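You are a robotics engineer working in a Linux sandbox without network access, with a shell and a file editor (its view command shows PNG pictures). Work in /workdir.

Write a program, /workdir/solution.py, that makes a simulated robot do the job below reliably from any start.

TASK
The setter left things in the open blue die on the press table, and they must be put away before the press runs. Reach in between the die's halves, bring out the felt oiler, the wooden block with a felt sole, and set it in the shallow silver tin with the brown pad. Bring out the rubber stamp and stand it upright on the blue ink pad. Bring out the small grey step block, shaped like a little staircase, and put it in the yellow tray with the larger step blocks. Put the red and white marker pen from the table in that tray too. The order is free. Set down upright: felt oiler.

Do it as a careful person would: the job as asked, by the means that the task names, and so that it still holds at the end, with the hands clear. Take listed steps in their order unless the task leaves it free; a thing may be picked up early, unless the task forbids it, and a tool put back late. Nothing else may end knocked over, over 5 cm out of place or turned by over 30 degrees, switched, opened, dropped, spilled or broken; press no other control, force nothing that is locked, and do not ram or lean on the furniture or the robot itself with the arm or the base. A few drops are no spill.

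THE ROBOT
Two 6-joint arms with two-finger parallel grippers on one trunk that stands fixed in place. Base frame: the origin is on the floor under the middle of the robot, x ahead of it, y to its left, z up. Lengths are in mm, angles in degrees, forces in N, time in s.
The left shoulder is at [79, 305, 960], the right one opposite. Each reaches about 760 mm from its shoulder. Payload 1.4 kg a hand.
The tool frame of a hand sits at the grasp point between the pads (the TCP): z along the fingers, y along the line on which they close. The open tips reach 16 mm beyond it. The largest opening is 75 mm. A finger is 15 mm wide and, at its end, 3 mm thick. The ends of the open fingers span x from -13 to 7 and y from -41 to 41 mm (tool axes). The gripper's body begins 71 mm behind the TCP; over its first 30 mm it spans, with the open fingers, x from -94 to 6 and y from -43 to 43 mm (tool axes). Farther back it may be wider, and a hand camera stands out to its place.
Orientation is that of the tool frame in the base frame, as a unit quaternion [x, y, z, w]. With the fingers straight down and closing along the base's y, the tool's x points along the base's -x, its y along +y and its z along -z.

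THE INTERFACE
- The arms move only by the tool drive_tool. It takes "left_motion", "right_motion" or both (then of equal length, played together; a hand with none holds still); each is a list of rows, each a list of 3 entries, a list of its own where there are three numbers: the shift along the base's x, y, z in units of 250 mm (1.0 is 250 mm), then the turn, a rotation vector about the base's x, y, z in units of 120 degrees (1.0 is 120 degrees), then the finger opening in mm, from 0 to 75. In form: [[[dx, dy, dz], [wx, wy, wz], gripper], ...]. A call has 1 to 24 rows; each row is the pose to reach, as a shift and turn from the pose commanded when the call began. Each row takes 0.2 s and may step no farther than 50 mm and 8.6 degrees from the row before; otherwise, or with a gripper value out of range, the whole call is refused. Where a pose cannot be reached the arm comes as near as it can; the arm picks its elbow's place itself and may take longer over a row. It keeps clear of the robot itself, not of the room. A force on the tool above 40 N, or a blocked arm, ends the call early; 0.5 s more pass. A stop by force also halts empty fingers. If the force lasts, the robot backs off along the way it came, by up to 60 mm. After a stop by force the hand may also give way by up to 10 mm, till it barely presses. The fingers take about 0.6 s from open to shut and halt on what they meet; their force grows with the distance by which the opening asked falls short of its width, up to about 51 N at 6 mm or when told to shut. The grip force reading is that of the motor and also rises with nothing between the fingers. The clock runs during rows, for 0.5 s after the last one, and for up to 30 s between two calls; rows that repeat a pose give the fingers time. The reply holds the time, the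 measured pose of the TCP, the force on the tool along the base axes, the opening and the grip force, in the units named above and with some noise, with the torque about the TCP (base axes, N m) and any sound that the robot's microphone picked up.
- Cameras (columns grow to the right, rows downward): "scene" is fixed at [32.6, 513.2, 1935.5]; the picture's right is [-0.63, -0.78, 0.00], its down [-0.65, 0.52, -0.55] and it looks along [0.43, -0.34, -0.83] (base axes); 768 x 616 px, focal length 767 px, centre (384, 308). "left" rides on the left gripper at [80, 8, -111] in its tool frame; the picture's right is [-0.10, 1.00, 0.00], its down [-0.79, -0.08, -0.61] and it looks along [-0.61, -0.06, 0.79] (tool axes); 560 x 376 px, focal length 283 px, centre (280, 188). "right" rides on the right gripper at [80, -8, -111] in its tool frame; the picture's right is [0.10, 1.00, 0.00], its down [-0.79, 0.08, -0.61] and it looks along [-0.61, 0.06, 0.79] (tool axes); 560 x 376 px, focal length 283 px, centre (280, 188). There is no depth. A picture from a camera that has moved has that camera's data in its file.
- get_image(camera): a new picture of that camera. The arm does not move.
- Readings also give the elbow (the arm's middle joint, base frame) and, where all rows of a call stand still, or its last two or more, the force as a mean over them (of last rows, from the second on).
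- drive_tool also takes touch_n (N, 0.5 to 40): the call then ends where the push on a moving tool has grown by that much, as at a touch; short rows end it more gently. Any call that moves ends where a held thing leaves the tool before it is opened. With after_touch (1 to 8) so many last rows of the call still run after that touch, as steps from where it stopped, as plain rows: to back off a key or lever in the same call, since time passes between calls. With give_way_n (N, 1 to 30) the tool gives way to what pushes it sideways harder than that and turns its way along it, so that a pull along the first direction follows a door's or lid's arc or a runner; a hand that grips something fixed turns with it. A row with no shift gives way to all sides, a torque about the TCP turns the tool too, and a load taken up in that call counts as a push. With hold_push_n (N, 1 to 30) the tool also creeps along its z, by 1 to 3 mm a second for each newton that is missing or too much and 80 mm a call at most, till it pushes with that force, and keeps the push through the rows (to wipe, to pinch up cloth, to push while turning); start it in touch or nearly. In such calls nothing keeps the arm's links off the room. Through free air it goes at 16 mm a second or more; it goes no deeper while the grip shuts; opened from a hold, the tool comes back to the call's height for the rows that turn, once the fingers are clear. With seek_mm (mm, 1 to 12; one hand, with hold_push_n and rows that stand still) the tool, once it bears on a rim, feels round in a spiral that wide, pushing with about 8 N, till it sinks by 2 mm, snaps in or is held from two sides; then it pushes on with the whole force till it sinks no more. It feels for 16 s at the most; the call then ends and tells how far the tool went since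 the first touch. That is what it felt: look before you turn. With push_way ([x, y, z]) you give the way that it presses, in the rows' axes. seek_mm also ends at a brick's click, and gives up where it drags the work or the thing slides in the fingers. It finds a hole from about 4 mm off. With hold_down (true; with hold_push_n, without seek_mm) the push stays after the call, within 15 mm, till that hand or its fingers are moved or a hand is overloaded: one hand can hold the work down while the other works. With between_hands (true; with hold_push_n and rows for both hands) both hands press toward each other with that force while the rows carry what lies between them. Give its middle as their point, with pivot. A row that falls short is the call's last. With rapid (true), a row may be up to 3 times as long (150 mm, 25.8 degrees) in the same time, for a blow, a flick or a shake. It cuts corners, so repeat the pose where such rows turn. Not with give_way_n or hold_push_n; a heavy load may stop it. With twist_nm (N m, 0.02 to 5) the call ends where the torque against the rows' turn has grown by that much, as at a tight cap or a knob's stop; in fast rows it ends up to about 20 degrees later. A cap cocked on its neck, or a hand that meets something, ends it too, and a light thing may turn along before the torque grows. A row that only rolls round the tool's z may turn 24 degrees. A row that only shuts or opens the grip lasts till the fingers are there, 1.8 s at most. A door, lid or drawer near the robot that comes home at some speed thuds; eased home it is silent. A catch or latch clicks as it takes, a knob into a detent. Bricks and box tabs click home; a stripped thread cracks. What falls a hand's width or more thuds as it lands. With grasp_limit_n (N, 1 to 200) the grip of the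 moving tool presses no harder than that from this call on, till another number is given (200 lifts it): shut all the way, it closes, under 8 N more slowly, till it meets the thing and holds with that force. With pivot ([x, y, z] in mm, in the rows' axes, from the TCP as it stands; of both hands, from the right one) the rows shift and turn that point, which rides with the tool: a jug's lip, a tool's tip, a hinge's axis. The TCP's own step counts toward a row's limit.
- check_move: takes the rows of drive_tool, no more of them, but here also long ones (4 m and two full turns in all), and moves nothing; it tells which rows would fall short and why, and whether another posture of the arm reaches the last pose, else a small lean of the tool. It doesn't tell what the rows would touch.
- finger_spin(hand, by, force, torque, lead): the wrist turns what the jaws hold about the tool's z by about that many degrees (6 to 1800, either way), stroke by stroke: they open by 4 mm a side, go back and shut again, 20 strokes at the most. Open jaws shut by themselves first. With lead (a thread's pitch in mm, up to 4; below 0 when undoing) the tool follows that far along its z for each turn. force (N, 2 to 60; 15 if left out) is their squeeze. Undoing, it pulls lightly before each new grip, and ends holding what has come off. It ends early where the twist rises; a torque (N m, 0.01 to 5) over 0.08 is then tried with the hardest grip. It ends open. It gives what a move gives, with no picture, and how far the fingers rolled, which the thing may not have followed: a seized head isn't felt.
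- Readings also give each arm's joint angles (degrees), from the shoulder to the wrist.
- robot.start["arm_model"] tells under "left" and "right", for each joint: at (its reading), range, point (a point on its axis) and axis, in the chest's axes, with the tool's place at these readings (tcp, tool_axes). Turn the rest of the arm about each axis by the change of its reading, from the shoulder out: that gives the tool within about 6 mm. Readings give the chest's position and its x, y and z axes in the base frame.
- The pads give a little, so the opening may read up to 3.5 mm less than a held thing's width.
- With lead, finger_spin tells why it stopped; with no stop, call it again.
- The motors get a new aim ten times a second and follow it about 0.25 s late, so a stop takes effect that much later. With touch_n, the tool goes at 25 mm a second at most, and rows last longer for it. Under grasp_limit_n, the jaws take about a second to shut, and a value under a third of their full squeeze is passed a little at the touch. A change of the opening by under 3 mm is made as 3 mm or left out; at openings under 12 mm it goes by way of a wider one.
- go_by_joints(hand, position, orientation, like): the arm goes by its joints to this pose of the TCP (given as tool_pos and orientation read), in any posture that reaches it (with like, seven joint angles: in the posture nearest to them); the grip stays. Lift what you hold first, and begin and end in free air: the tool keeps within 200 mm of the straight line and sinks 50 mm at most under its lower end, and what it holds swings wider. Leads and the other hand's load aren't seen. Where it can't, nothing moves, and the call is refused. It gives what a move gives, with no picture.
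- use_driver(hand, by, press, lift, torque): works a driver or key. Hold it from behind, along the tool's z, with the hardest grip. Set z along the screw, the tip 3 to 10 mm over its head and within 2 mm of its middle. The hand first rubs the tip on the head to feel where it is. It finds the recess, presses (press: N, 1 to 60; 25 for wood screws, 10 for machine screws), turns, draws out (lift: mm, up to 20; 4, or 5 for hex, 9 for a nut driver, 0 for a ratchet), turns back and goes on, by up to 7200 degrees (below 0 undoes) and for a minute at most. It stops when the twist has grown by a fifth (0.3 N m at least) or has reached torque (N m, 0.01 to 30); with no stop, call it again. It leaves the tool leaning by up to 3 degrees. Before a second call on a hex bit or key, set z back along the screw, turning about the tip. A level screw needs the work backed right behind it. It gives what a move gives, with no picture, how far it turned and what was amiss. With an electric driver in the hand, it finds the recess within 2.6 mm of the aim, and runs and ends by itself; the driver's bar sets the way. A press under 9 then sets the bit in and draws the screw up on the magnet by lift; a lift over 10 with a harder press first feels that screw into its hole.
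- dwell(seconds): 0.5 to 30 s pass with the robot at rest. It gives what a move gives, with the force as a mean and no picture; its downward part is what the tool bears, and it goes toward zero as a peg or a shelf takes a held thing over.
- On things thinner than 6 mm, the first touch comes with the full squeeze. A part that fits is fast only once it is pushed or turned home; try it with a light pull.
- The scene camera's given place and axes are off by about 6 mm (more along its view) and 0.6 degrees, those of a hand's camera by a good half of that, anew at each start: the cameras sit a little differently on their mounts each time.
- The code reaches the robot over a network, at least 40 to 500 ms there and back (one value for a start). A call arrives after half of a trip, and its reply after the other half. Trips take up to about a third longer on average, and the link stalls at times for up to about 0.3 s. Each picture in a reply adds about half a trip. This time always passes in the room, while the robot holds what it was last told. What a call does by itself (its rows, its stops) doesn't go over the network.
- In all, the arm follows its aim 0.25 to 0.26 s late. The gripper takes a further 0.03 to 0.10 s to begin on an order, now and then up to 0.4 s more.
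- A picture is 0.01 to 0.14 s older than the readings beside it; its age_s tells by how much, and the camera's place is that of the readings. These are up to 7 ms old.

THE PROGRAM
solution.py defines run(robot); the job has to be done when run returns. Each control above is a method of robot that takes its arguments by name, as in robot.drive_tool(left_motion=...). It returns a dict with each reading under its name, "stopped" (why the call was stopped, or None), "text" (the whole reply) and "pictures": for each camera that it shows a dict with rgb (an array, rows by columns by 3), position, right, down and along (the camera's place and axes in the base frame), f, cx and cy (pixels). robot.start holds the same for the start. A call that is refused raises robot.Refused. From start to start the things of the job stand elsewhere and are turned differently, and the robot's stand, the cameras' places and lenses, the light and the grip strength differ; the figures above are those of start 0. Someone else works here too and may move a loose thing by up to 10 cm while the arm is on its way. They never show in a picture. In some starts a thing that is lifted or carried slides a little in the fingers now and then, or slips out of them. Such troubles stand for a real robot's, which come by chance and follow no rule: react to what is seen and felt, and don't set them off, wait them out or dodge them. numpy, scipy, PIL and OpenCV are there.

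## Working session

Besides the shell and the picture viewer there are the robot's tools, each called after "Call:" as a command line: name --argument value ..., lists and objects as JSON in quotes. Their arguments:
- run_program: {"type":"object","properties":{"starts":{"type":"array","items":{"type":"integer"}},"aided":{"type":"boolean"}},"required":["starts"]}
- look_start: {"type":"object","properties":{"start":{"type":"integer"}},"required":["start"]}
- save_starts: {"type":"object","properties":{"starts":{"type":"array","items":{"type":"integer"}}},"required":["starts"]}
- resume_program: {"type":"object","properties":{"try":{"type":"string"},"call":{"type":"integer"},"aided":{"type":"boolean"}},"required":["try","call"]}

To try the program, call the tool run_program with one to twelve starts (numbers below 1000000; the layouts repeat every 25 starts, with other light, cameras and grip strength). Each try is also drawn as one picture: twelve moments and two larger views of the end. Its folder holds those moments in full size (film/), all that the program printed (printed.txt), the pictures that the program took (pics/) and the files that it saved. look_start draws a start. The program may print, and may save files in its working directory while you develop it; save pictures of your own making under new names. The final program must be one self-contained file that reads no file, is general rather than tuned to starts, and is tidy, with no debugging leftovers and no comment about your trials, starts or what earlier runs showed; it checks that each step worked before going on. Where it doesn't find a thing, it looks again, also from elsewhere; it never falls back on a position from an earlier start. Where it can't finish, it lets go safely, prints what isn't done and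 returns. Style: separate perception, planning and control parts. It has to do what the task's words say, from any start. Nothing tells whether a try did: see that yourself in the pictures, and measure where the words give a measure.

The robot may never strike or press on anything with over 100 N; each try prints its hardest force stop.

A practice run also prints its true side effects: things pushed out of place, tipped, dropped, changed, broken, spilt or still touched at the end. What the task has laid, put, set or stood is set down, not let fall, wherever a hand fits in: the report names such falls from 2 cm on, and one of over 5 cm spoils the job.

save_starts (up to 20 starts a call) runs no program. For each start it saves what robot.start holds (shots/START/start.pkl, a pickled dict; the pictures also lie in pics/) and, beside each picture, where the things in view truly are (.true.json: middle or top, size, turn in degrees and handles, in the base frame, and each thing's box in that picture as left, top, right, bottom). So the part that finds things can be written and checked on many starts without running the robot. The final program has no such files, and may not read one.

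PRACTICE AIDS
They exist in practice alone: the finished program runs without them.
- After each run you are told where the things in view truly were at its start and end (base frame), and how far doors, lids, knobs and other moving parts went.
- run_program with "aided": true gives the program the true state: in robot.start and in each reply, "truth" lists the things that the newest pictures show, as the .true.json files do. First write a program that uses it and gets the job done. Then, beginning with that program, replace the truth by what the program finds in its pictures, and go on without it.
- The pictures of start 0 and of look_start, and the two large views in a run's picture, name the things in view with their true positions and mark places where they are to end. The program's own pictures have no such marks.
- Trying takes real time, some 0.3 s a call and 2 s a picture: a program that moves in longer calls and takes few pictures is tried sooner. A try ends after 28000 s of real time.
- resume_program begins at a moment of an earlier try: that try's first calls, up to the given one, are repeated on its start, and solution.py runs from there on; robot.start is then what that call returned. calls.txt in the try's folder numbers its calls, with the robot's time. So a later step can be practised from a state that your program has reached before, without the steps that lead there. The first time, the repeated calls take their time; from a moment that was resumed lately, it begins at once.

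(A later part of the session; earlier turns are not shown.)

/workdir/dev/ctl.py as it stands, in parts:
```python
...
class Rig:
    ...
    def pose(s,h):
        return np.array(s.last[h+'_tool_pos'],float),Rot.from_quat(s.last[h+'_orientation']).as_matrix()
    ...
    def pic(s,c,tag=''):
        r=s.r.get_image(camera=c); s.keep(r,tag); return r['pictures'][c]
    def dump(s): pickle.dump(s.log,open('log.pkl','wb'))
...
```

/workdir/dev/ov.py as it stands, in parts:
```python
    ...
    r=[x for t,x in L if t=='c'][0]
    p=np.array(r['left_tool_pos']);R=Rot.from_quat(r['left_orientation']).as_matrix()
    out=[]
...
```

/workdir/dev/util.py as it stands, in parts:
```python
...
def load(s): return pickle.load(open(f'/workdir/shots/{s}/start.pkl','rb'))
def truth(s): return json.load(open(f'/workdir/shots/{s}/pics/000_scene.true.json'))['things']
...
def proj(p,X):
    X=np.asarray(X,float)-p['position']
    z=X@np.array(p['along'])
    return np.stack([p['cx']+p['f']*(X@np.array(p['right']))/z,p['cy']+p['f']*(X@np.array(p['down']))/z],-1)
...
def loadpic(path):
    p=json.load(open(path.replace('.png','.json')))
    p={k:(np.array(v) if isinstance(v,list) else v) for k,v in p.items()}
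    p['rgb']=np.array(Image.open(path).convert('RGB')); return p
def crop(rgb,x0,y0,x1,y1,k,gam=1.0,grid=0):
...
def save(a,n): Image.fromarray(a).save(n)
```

View /workdir/dev/a.png

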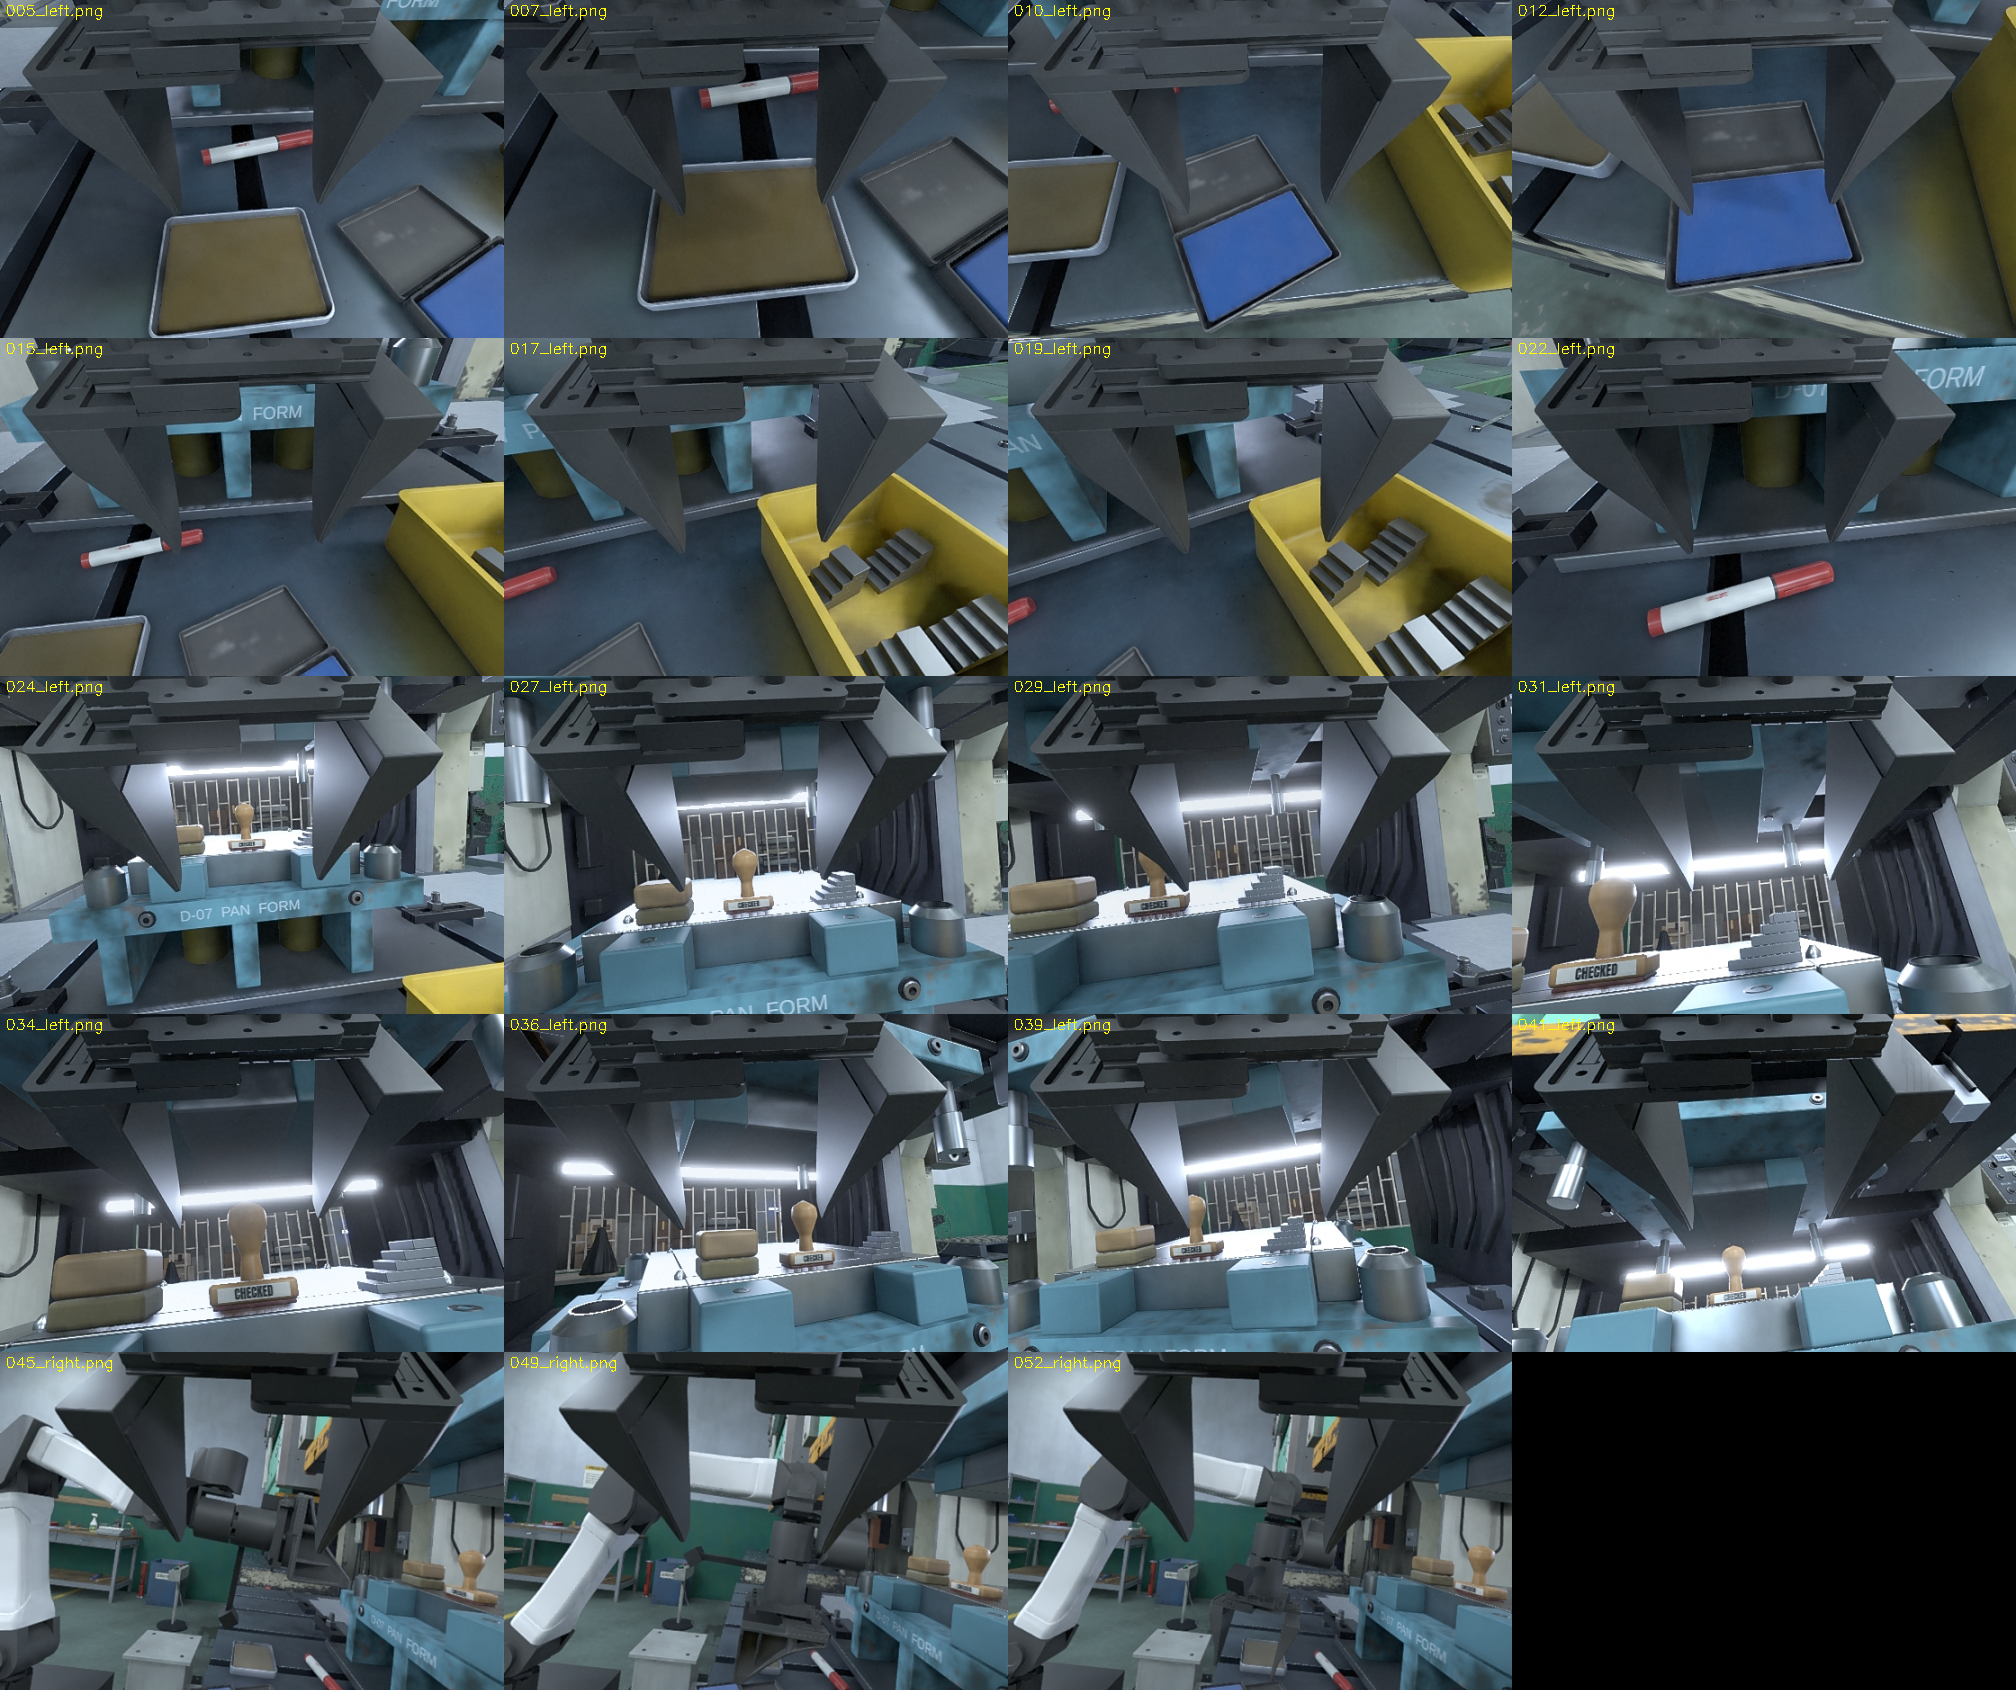

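```bash
cd /workdir/dev; cat > t.py <<'E'
from ov import *
from scipy.spatial.transform import Rotation as Rot
L=pickle.load(open('../runs/008_start25/log.pkl','rb'))
ims=[];last=None
for tag,r in L:
    if 'left_tool_pos' in r: last=r
    for c,p in r.get('pictures',{}).items():
        if c=='right':
            P=np.array(last['left_tool_pos']);R=Rot.from_quat(last['left_orientation']).as_matrix()
            n=len(ims); k=2.0
            a,b=np.meshgrid(np.arange(-160,160,1/k),np.arange(-290,60,1/k))
            X=np.stack([a,0*a,b],-1) if n<2 else np.stack([0*a,a,b],-1)
            uv=proj(p,X@R.T+P).astype(np.float32)-.5
            im=cv2.remap(p['rgb'],uv[...,0],uv[...,1],cv2.INTER_CUBIC); im=((im/255.)**.5*255).astype(np.uint8)
            for v in range(-150,160,50): cv2.line(im,(int((v+160)*k),0),(int((v+160)*k),700),(255,0,0) if v==0 else (255,255,0)); cv2.putText(im,str(v),(int((v+160)*k),12),0,.4,(255,255,0))
            for v in range(-250,60,50): cv2.line(im,(0,int((v+290)*k)),(640,int((v+290)*k)),(255,0,0) if v==0 else (255,255,0)); cv2.putText(im,str(v),(0,int((v+290)*k)),0,.4,(255,255,0))
            ims.append(im)
save(np.hstack(ims),'a.png')
P='../runs/008_start25/pics/'
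def c(n,b,k): return crop(loadpic(P+n+'.png')['rgb'][::-1,::-1],*b,k,.8)
save(np.vstack([np.hstack([c('034_left',(30,200,350,370),3),c('031_left',(190,226,430,376),4)[:510]]),np.hstack([c('022_left',(130,206,450,376),3),c('019_left',(300,170,540,340),4)[:510]])]),'b.png')
E
python3 t.py
```

```text
(no output)
```

View /workdir/dev/a.png

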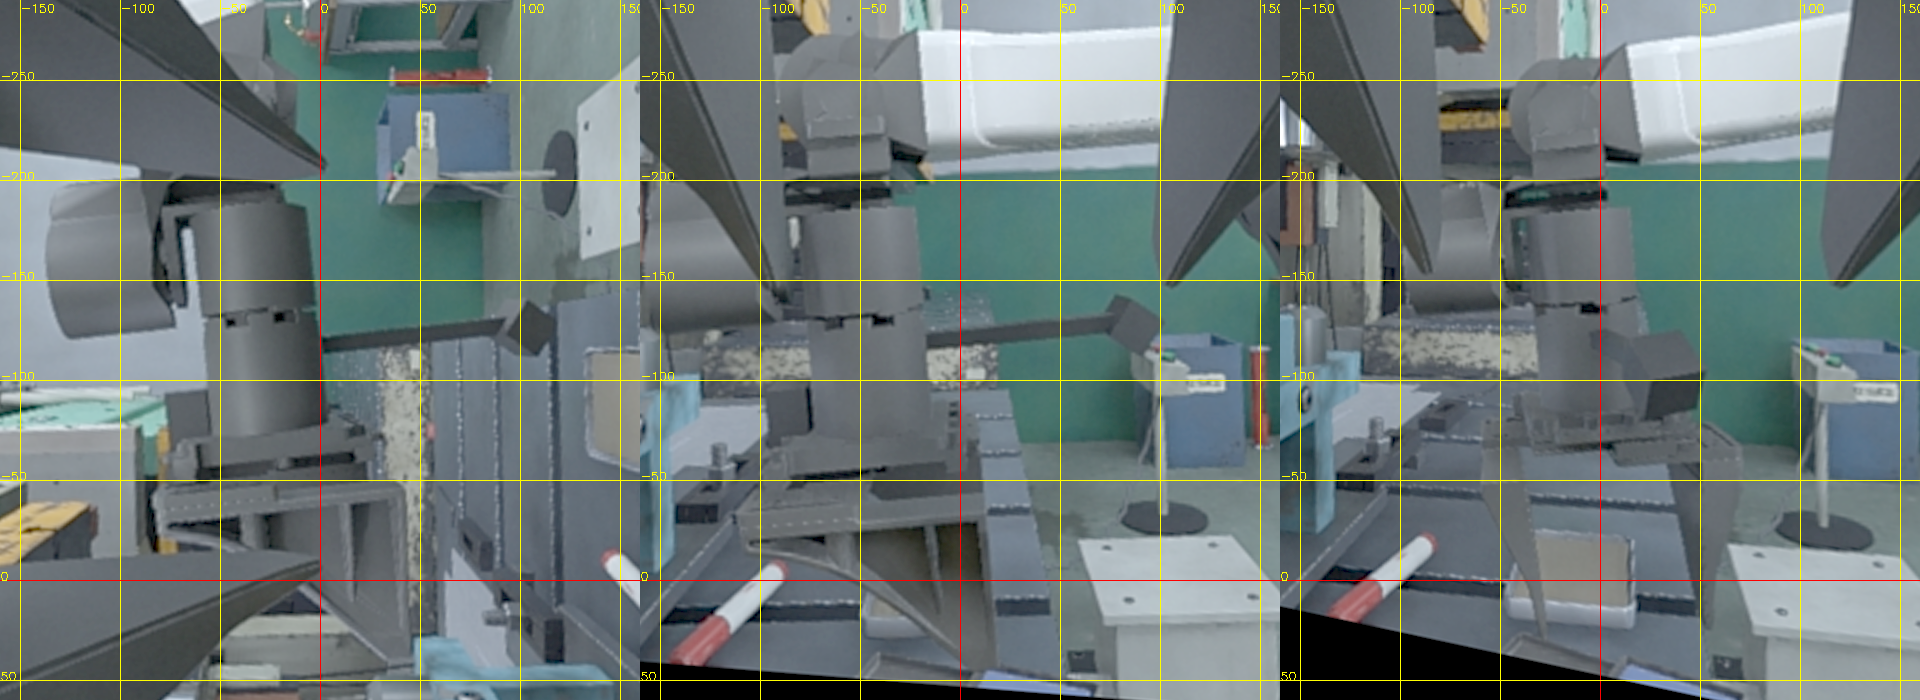

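View /workdir/dev/b.png

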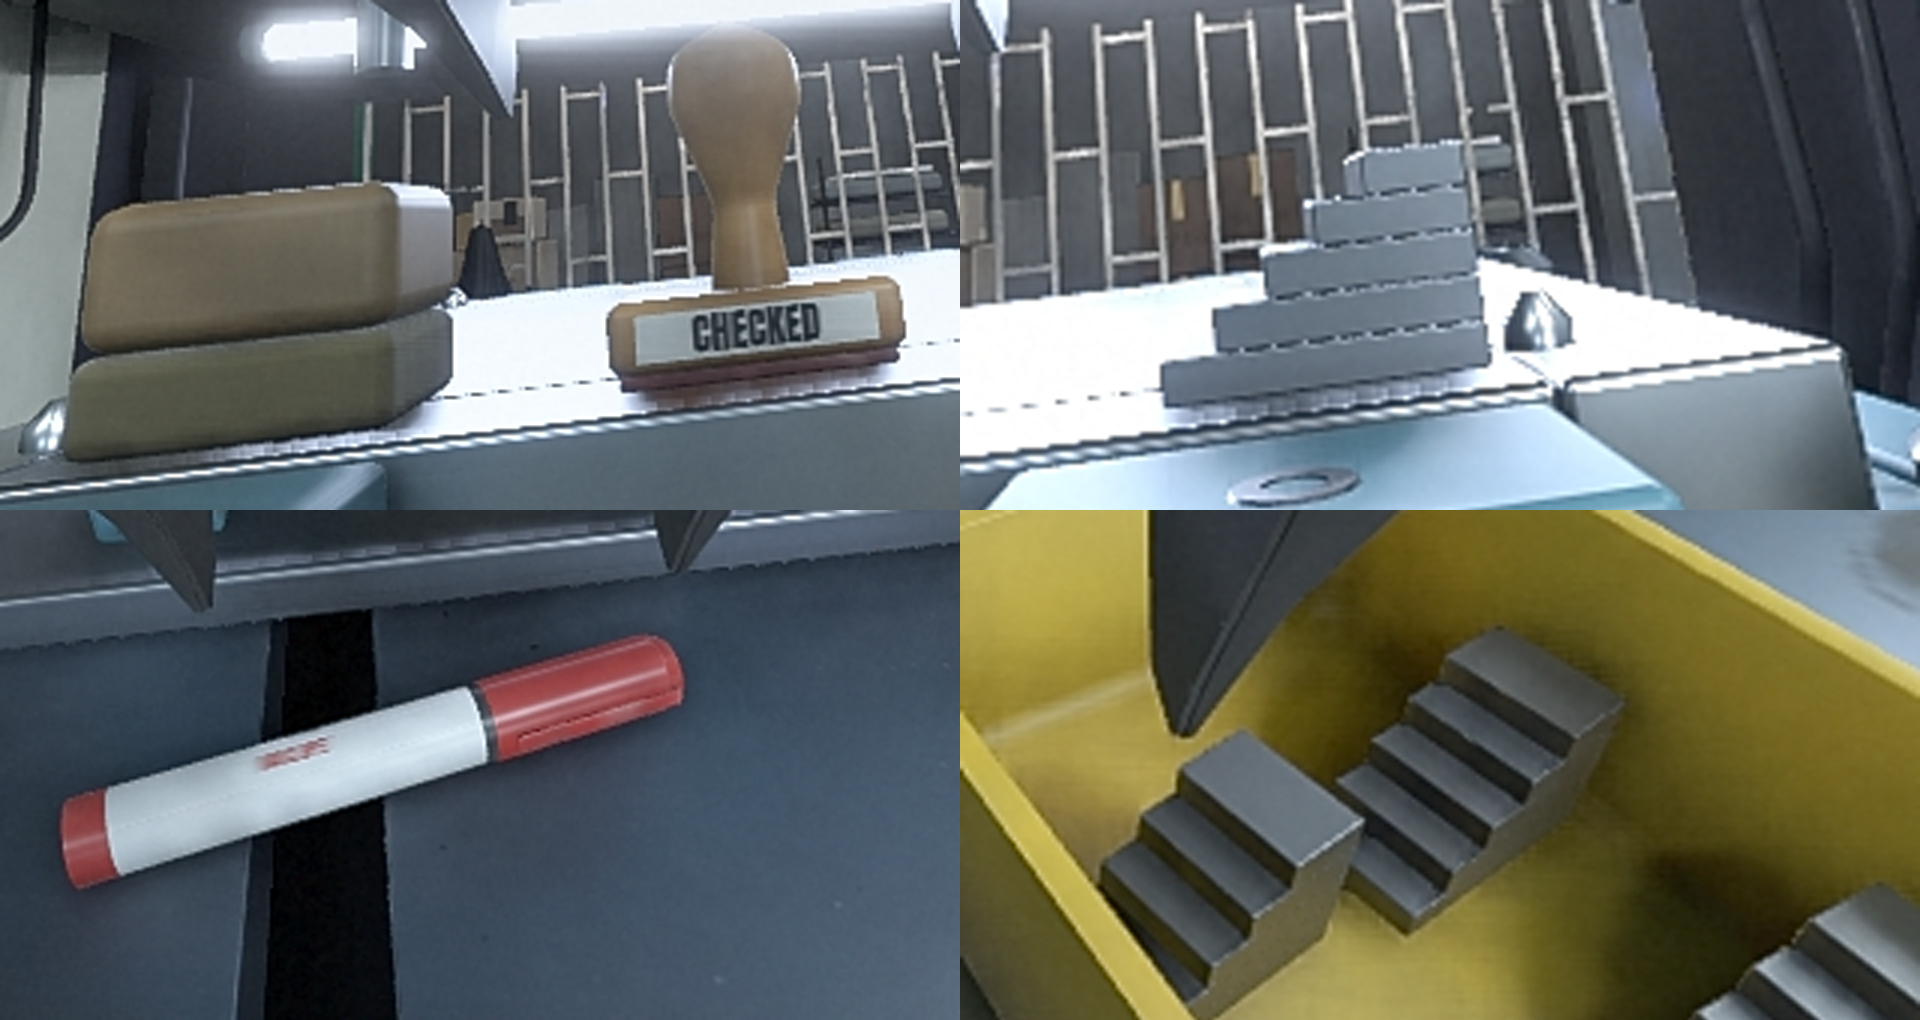

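```bash
mkdir -p /workdir/src; cd /workdir/src; cat > 10_geometry.py <<'E'
# ----------------------------------------------------------------------------
# Geometry: poses, convex solids and the bodies made of them (mm, degrees)
# ----------------------------------------------------------------------------

UP = np.array([0.0, 0.0, 1.0])


def turn(vector):
    """The rotation matrix of a rotation vector."""
    return cv2.Rodrigues(np.radians(np.asarray(vector, float)))[0]


def turn_vector(matrix):
    """The rotation vector of a rotation matrix."""
    return np.degrees(Rotation.from_matrix(matrix).as_rotvec())


def about_z(angle):
    return turn([0, 0, angle])


def unit(vector):
    return vector / np.maximum(np.linalg.norm(vector, axis=-1, keepdims=True), 1e-9)


def heading(vector):
    return float(np.degrees(np.arctan2(vector[1], vector[0])))


def wrapped(angle, period=360.0):
    return (angle + period / 2) % period - period / 2


class Pose:
    """A place p and an orientation R."""

    def __init__(self, p=(0, 0, 0), R=None):
        self.p = np.array(p, float)
        self.R = np.eye(3) if R is None else np.array(R, float)

    def __matmul__(self, other):
        return Pose(self.p + self.R @ other.p, self.R @ other.R)

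    def inverse(self):
        return Pose(-self.R.T @ self.p, self.R.T)

    def outward(self, points):
        return np.asarray(points, float) @ self.R.T + self.p

    def inward(self, points):
        return (np.asarray(points, float) - self.p) @ self.R

    def shifted(self, shift):
        return Pose(self.p + shift, self.R)

    def towards(self, other, share):
        return Pose(self.p + share * (other.p - self.p),
                    turn(share * turn_vector(other.R @ self.R.T)) @ self.R)


class Solid:
    """A convex part with the name of its paint (None: it is not looked for)."""

    def __init__(self, points, paint=None, creases=False):
        points = np.asarray(points, float)
        hull = ConvexHull(points)
        self.points, self.paint, self.creases = points[hull.vertices], paint, creases
        self.middle = (self.points.min(0) + self.points.max(0)) / 2
        self.radius = np.linalg.norm(self.points - self.middle, axis=1).max()
        self.planes = np.unique(hull.equations.round(5), axis=0)
        ends, sides = [], []
        for face, (corners, neighbours) in enumerate(zip(hull.simplices, hull.neighbors)):
            for k, other in enumerate(neighbours):
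                pair = hull.equations[[face, other], :3]
                if other > face and pair[0] @ pair[1] < 0.9999:
                    ends.append(points[np.delete(corners, k)])
                    sides.append(pair)
        self.edge_ends, self.edge_sides = np.array(ends), np.array(sides)

    def distance(self, points):
        """A lower bound of the distance from the solid; below 0 inside it."""
        return (points @ self.planes[:, :3].T + self.planes[:, 3]).max(-1)

    def entry(self, eye, points, swell=0.0):
        """The share of the way from the eye to each point at which the solid is met."""
        start = self.planes[:, :3] @ eye + self.planes[:, 3] - swell
        rate = (points - eye) @ self.planes[:, :3].T
        rate[np.abs(rate) < 1e-9] = 1e-9
        share = -start / rate
        enter = np.where(rate < 0, share, 0.0).max(1).clip(0)
        leave = np.where(rate > 0, share, np.inf).min(1)
        return np.where(enter < leave, enter, np.inf)


def box(x, y, z, paint=None, bevel=0.0, creases=False):
    """A box between the given limits, with rounded edges if bevel is given."""
    low, high = np.sort(np.array([x, y, z], float), axis=1).T
    signs = np.array(list(itertools.product((-1, 1), repeat=3)))
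    corners = (low + high) / 2 + signs * ((high - low) / 2 - bevel)
    if bevel:
        ways = unit(np.array(list(itertools.product((0.0, 1.0), repeat=3))[1:]))
        corners = (corners[:, None] + bevel * signs[:, None] * ways).reshape(-1, 3)
    return Solid(corners, paint, creases)


def lathe(profile, paint=None, at=(0, 0, 0), axis=2, sides=16):
    """A solid of revolution from (place along the axis, radius) pairs."""
    angles = np.arange(sides) * 2 * np.pi / sides
    points = np.array([(r * np.cos(a), r * np.sin(a), h) for h, r in profile for a in angles])
    return Solid(np.roll(points, (axis + 1) % 3, axis=1) + at, paint)


def walls(foot, top, height, thickness, paint, corner):
    """The four walls of an open box; foot and top are its outer half sizes."""
    solids = []
    for axis, sign in itertools.product((0, 1), (-1, 1)):
        points = []
        for half, z in ((foot, height[0]), (top, height[1])):
            for inset, end in itertools.product((0, thickness), (-1, 1)):
                point = [0, 0, z]
                point[axis] = sign * (half[axis] - inset)
                point[1 - axis] = end * (half[1 - axis] - corner)
                points.append(point)
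        solids.append(Solid(points, paint))
    return solids


class Body:
    """A named set of solids at a pose."""

    def __init__(self, name, solids, pose):
        self.name, self.solids, self.pose = name, solids, pose

    def at(self, pose):
        return Body(self.name, self.solids, pose)

    def corners(self):
        return self.pose.outward(np.vstack([solid.points for solid in self.solids]))

    def distance(self, points):
        local = self.pose.inward(points)
        return np.min([solid.distance(local) for solid in self.solids], axis=0)

    def entry(self, eye, points, swell=0.0):
        eye, points = self.pose.inward(eye), self.pose.inward(points)
        ways = unit(points - eye)
        shares = np.full(len(points), np.inf)
        for solid in self.solids:
            offset = solid.middle - eye
            near = offset @ offset - (ways @ offset) ** 2 < (solid.radius + 2 * abs(swell)) ** 2
            if near.any():
                shares[near] = np.minimum(shares[near], solid.entry(eye, points[near], swell))
        return shares


E
cat > 00_head.py <<'E'
import itertools

import cv2
import numpy as np
from scipy.spatial import ConvexHull
from scipy.spatial.transform import Rotation

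E
cd /workdir/dev; cat > calib.py <<'E'
import sys,time
exec(open('../src/00_head.py').read()+open('../src/10_geometry.py').read())
from util import *
from scipy.ndimage import map_coordinates
np.set_printoptions(precision=1,suppress=True,linewidth=200)
D=dict(px=-13,pl=292,pr=-356,pz=18,lx=10,ly=165,lw=15,lb=440,sx=0,sb=460,sy=252,sz0=122,sz1=160,tx=59,tb=400,ty=182,hx0=2,hx1=52,hy0=68,hy1=138,hz=209,
 bx=36,by=205,br=24,bz=200,ux=0,uy=240,uz0=448,uz1=486,gr=20,gz0=348,gz1=400,gr2=16,edge=-300,slab=-80,
 ow=46-26,sh=16,sr=3,nr=7,nz=36,kr=13.5,kz=64,fr=8.5,
 tpx=54,tpy=39,tpz=12,ipx=50,ipy=31,trx=72,try_=102,pc=22,pe=-59,prr=9)
def shapes(d):
    S={}
    die=[box((d['px'],480),(d['pr'],d['pl']),(0,d['pz']),'dark'),
      box((d['sx'],d['sb']),(-d['sy'],d['sy']),(d['sz0'],d['sz1']),'teal',creases=True),
      box((d['tx'],d['tb']),(-d['ty'],d['ty']),(d['sz1'],210),'steel',creases=True),
      box((d['ux'],d['sb']),(-d['uy'],d['uy']),(d['uz0'],d['uz1']),'teal',creases=True),
      box((d['edge'],800),(-1500,1500),(d['slab'],0),'dark',creases=True)]
    for y in(-d['ly'],0,d['ly']): die.append(box((d['lx'],d['lb']),(y-d['lw'],y+d['lw']),(d['pz'],d['sz0']),'teal',creases=True))
    for s in(-1,1):
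        die+=[box((d['hx0'],d['hx1']),(s*d['hy0'],s*d['hy1']),(d['sz1']-3,d['hz']),'teal',2),
          lathe([(d['sz1'],d['br']),(d['bz'],d['br']),(210,16)],'steel',(d['bx'],s*d['by'],0)),
          lathe([(d['gz0'],d['gr']),(d['gz1'],d['gr'])],'steel',(d['bx'],s*d['by'],0)),
          lathe([(d['gz1'],d['gr2']),(d['uz0'],d['gr2'])],'steel',(d['bx'],s*d['by'],0))]
    die.append(box((20,440),(-210,210),(d['uz1'],700)))
    S['die']=die
    S['felt oiler']=[box((-30,30),(-22.5,22.5),(0,d['ow']),'felt',3),box((-30,30),(-22.5,22.5),(d['ow'],46),'wood',4)]
    S['rubber stamp']=[box((-31,31),(-16,16),(d['sr'],d['sh']),'wood',2),lathe([(d['sh'],d['fr']),(d['nz'],d['nr'])],'wood'),
       lathe([(d['nz'],d['nr']),(d['kz']-8,d['kr']*.93),(d['kz'],d['kr']),(d['kz']+8,d['kr']*.82),(78,4)],'wood')]
    S['small step block']=[box((-25.5+8.5*i,25.5),(-16,16),(6.8*i,6.8*i+6.8),'grey',creases=True) for i in range(5)]
    S['large step block']=[box((-30+10*i,30),(-16,16),(8*i,8*i+8),'grey',creases=True) for i in range(5)]
    S['oil pad tin']=walls((60,45),(60,45),(0,16),2,'silver',8)+[box((-d['tpx'],d['tpx']),(-d['tpy'],d['tpy']),(0,d['tpz']),'brown')]
    S['ink pad']=[box((-d['ipx'],d['ipx']),(-36-d['ipy'],-36+d['ipy']),(13,14),'blue')]
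    S['parts tray']=walls((d['trx'],d['try_']),(80,110),(0,75),4,'yellow',10)
    S['marker pen']=[lathe([(d['pc'],d['prr']),(67.5,d['prr'])],'red',(0,0,9),0),lathe([(d['pe'],8.5),(d['pc'],8.5)],'white',(0,0,9),0),lathe([(-67.5,8.5),(d['pe'],8.5)],'red',(0,0,9),0)]
    return S
def bodies(S,T):
    B=[]
    for t in T:
        if t['name'] in S and 'centre' in t: B.append(Body(t['name'],S[t['name']],Pose([*t['centre'][:2],t['foot_top_z'][0]],about_z(t['yaw']))))
        if t['name']=='rubber stamp': B.append(Body('die',S['die'],Pose([t['centre'][0]-90,t['centre'][1],900])))
    return B
def outline(b,eye,f,spacing=5):
    e=b.pose.inward(eye); X=[];Tn=[]
    for s in b.solids:
        if not s.paint: continue
        fac=np.einsum('eij,ej->ei',s.edge_sides,e-s.edge_ends[:,0])>0
        use=fac[:,0]!=fac[:,1]
        if s.creases: use|=fac.all(1)
        for a,c in s.edge_ends[use]:
            dist=max(100,min(np.linalg.norm(a-e),np.linalg.norm(c-e),np.linalg.norm((a+c)/2-e)))
            n=max(1,int(np.linalg.norm(c-a)*f/dist/spacing))
            X.append(a+(np.arange(n)[:,None]+.5)/n*(c-a)); Tn.append(np.tile(unit(c-a),(n,1)))
    return b.pose.outward(np.vstack(X)),np.vstack(Tn)@b.pose.R.T
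def visible(p,B,X):
    ok=(X-p['position'])@p['along']>20; uv=proj(p,X); H,W=p['rgb'].shape[:2]
    ok&=(uv[:,0]>3)&(uv[:,1]>3)&(uv[:,0]<W-3)&(uv[:,1]<H-3)
    for b in B:
        i=np.where(ok)[0]; ok[i]=b.entry(p['position'],X[i],-.3)>1
    return ok
def show(p,B,k=2):
    im=crop(p['rgb'],0,0,9999,9999,k,.8)
    for b in B:
        X,_=outline(b,p['position'],p['f'],2); X=X[visible(p,B,X)]
        for u in proj(p,X)*k: cv2.circle(im,(int(u[0]),int(u[1])),0,(255,0,0),-1)
    return im
if __name__=='__main__':
    S=shapes(D)
    save(np.vstack([show(load(s)['pictures']['scene'],bodies(S,truth(s)),2.2)[a:a+900] for s,a in((8,0),(15,100))]),'a.png')
E
python3 calib.py
```

```text
(no output)
```

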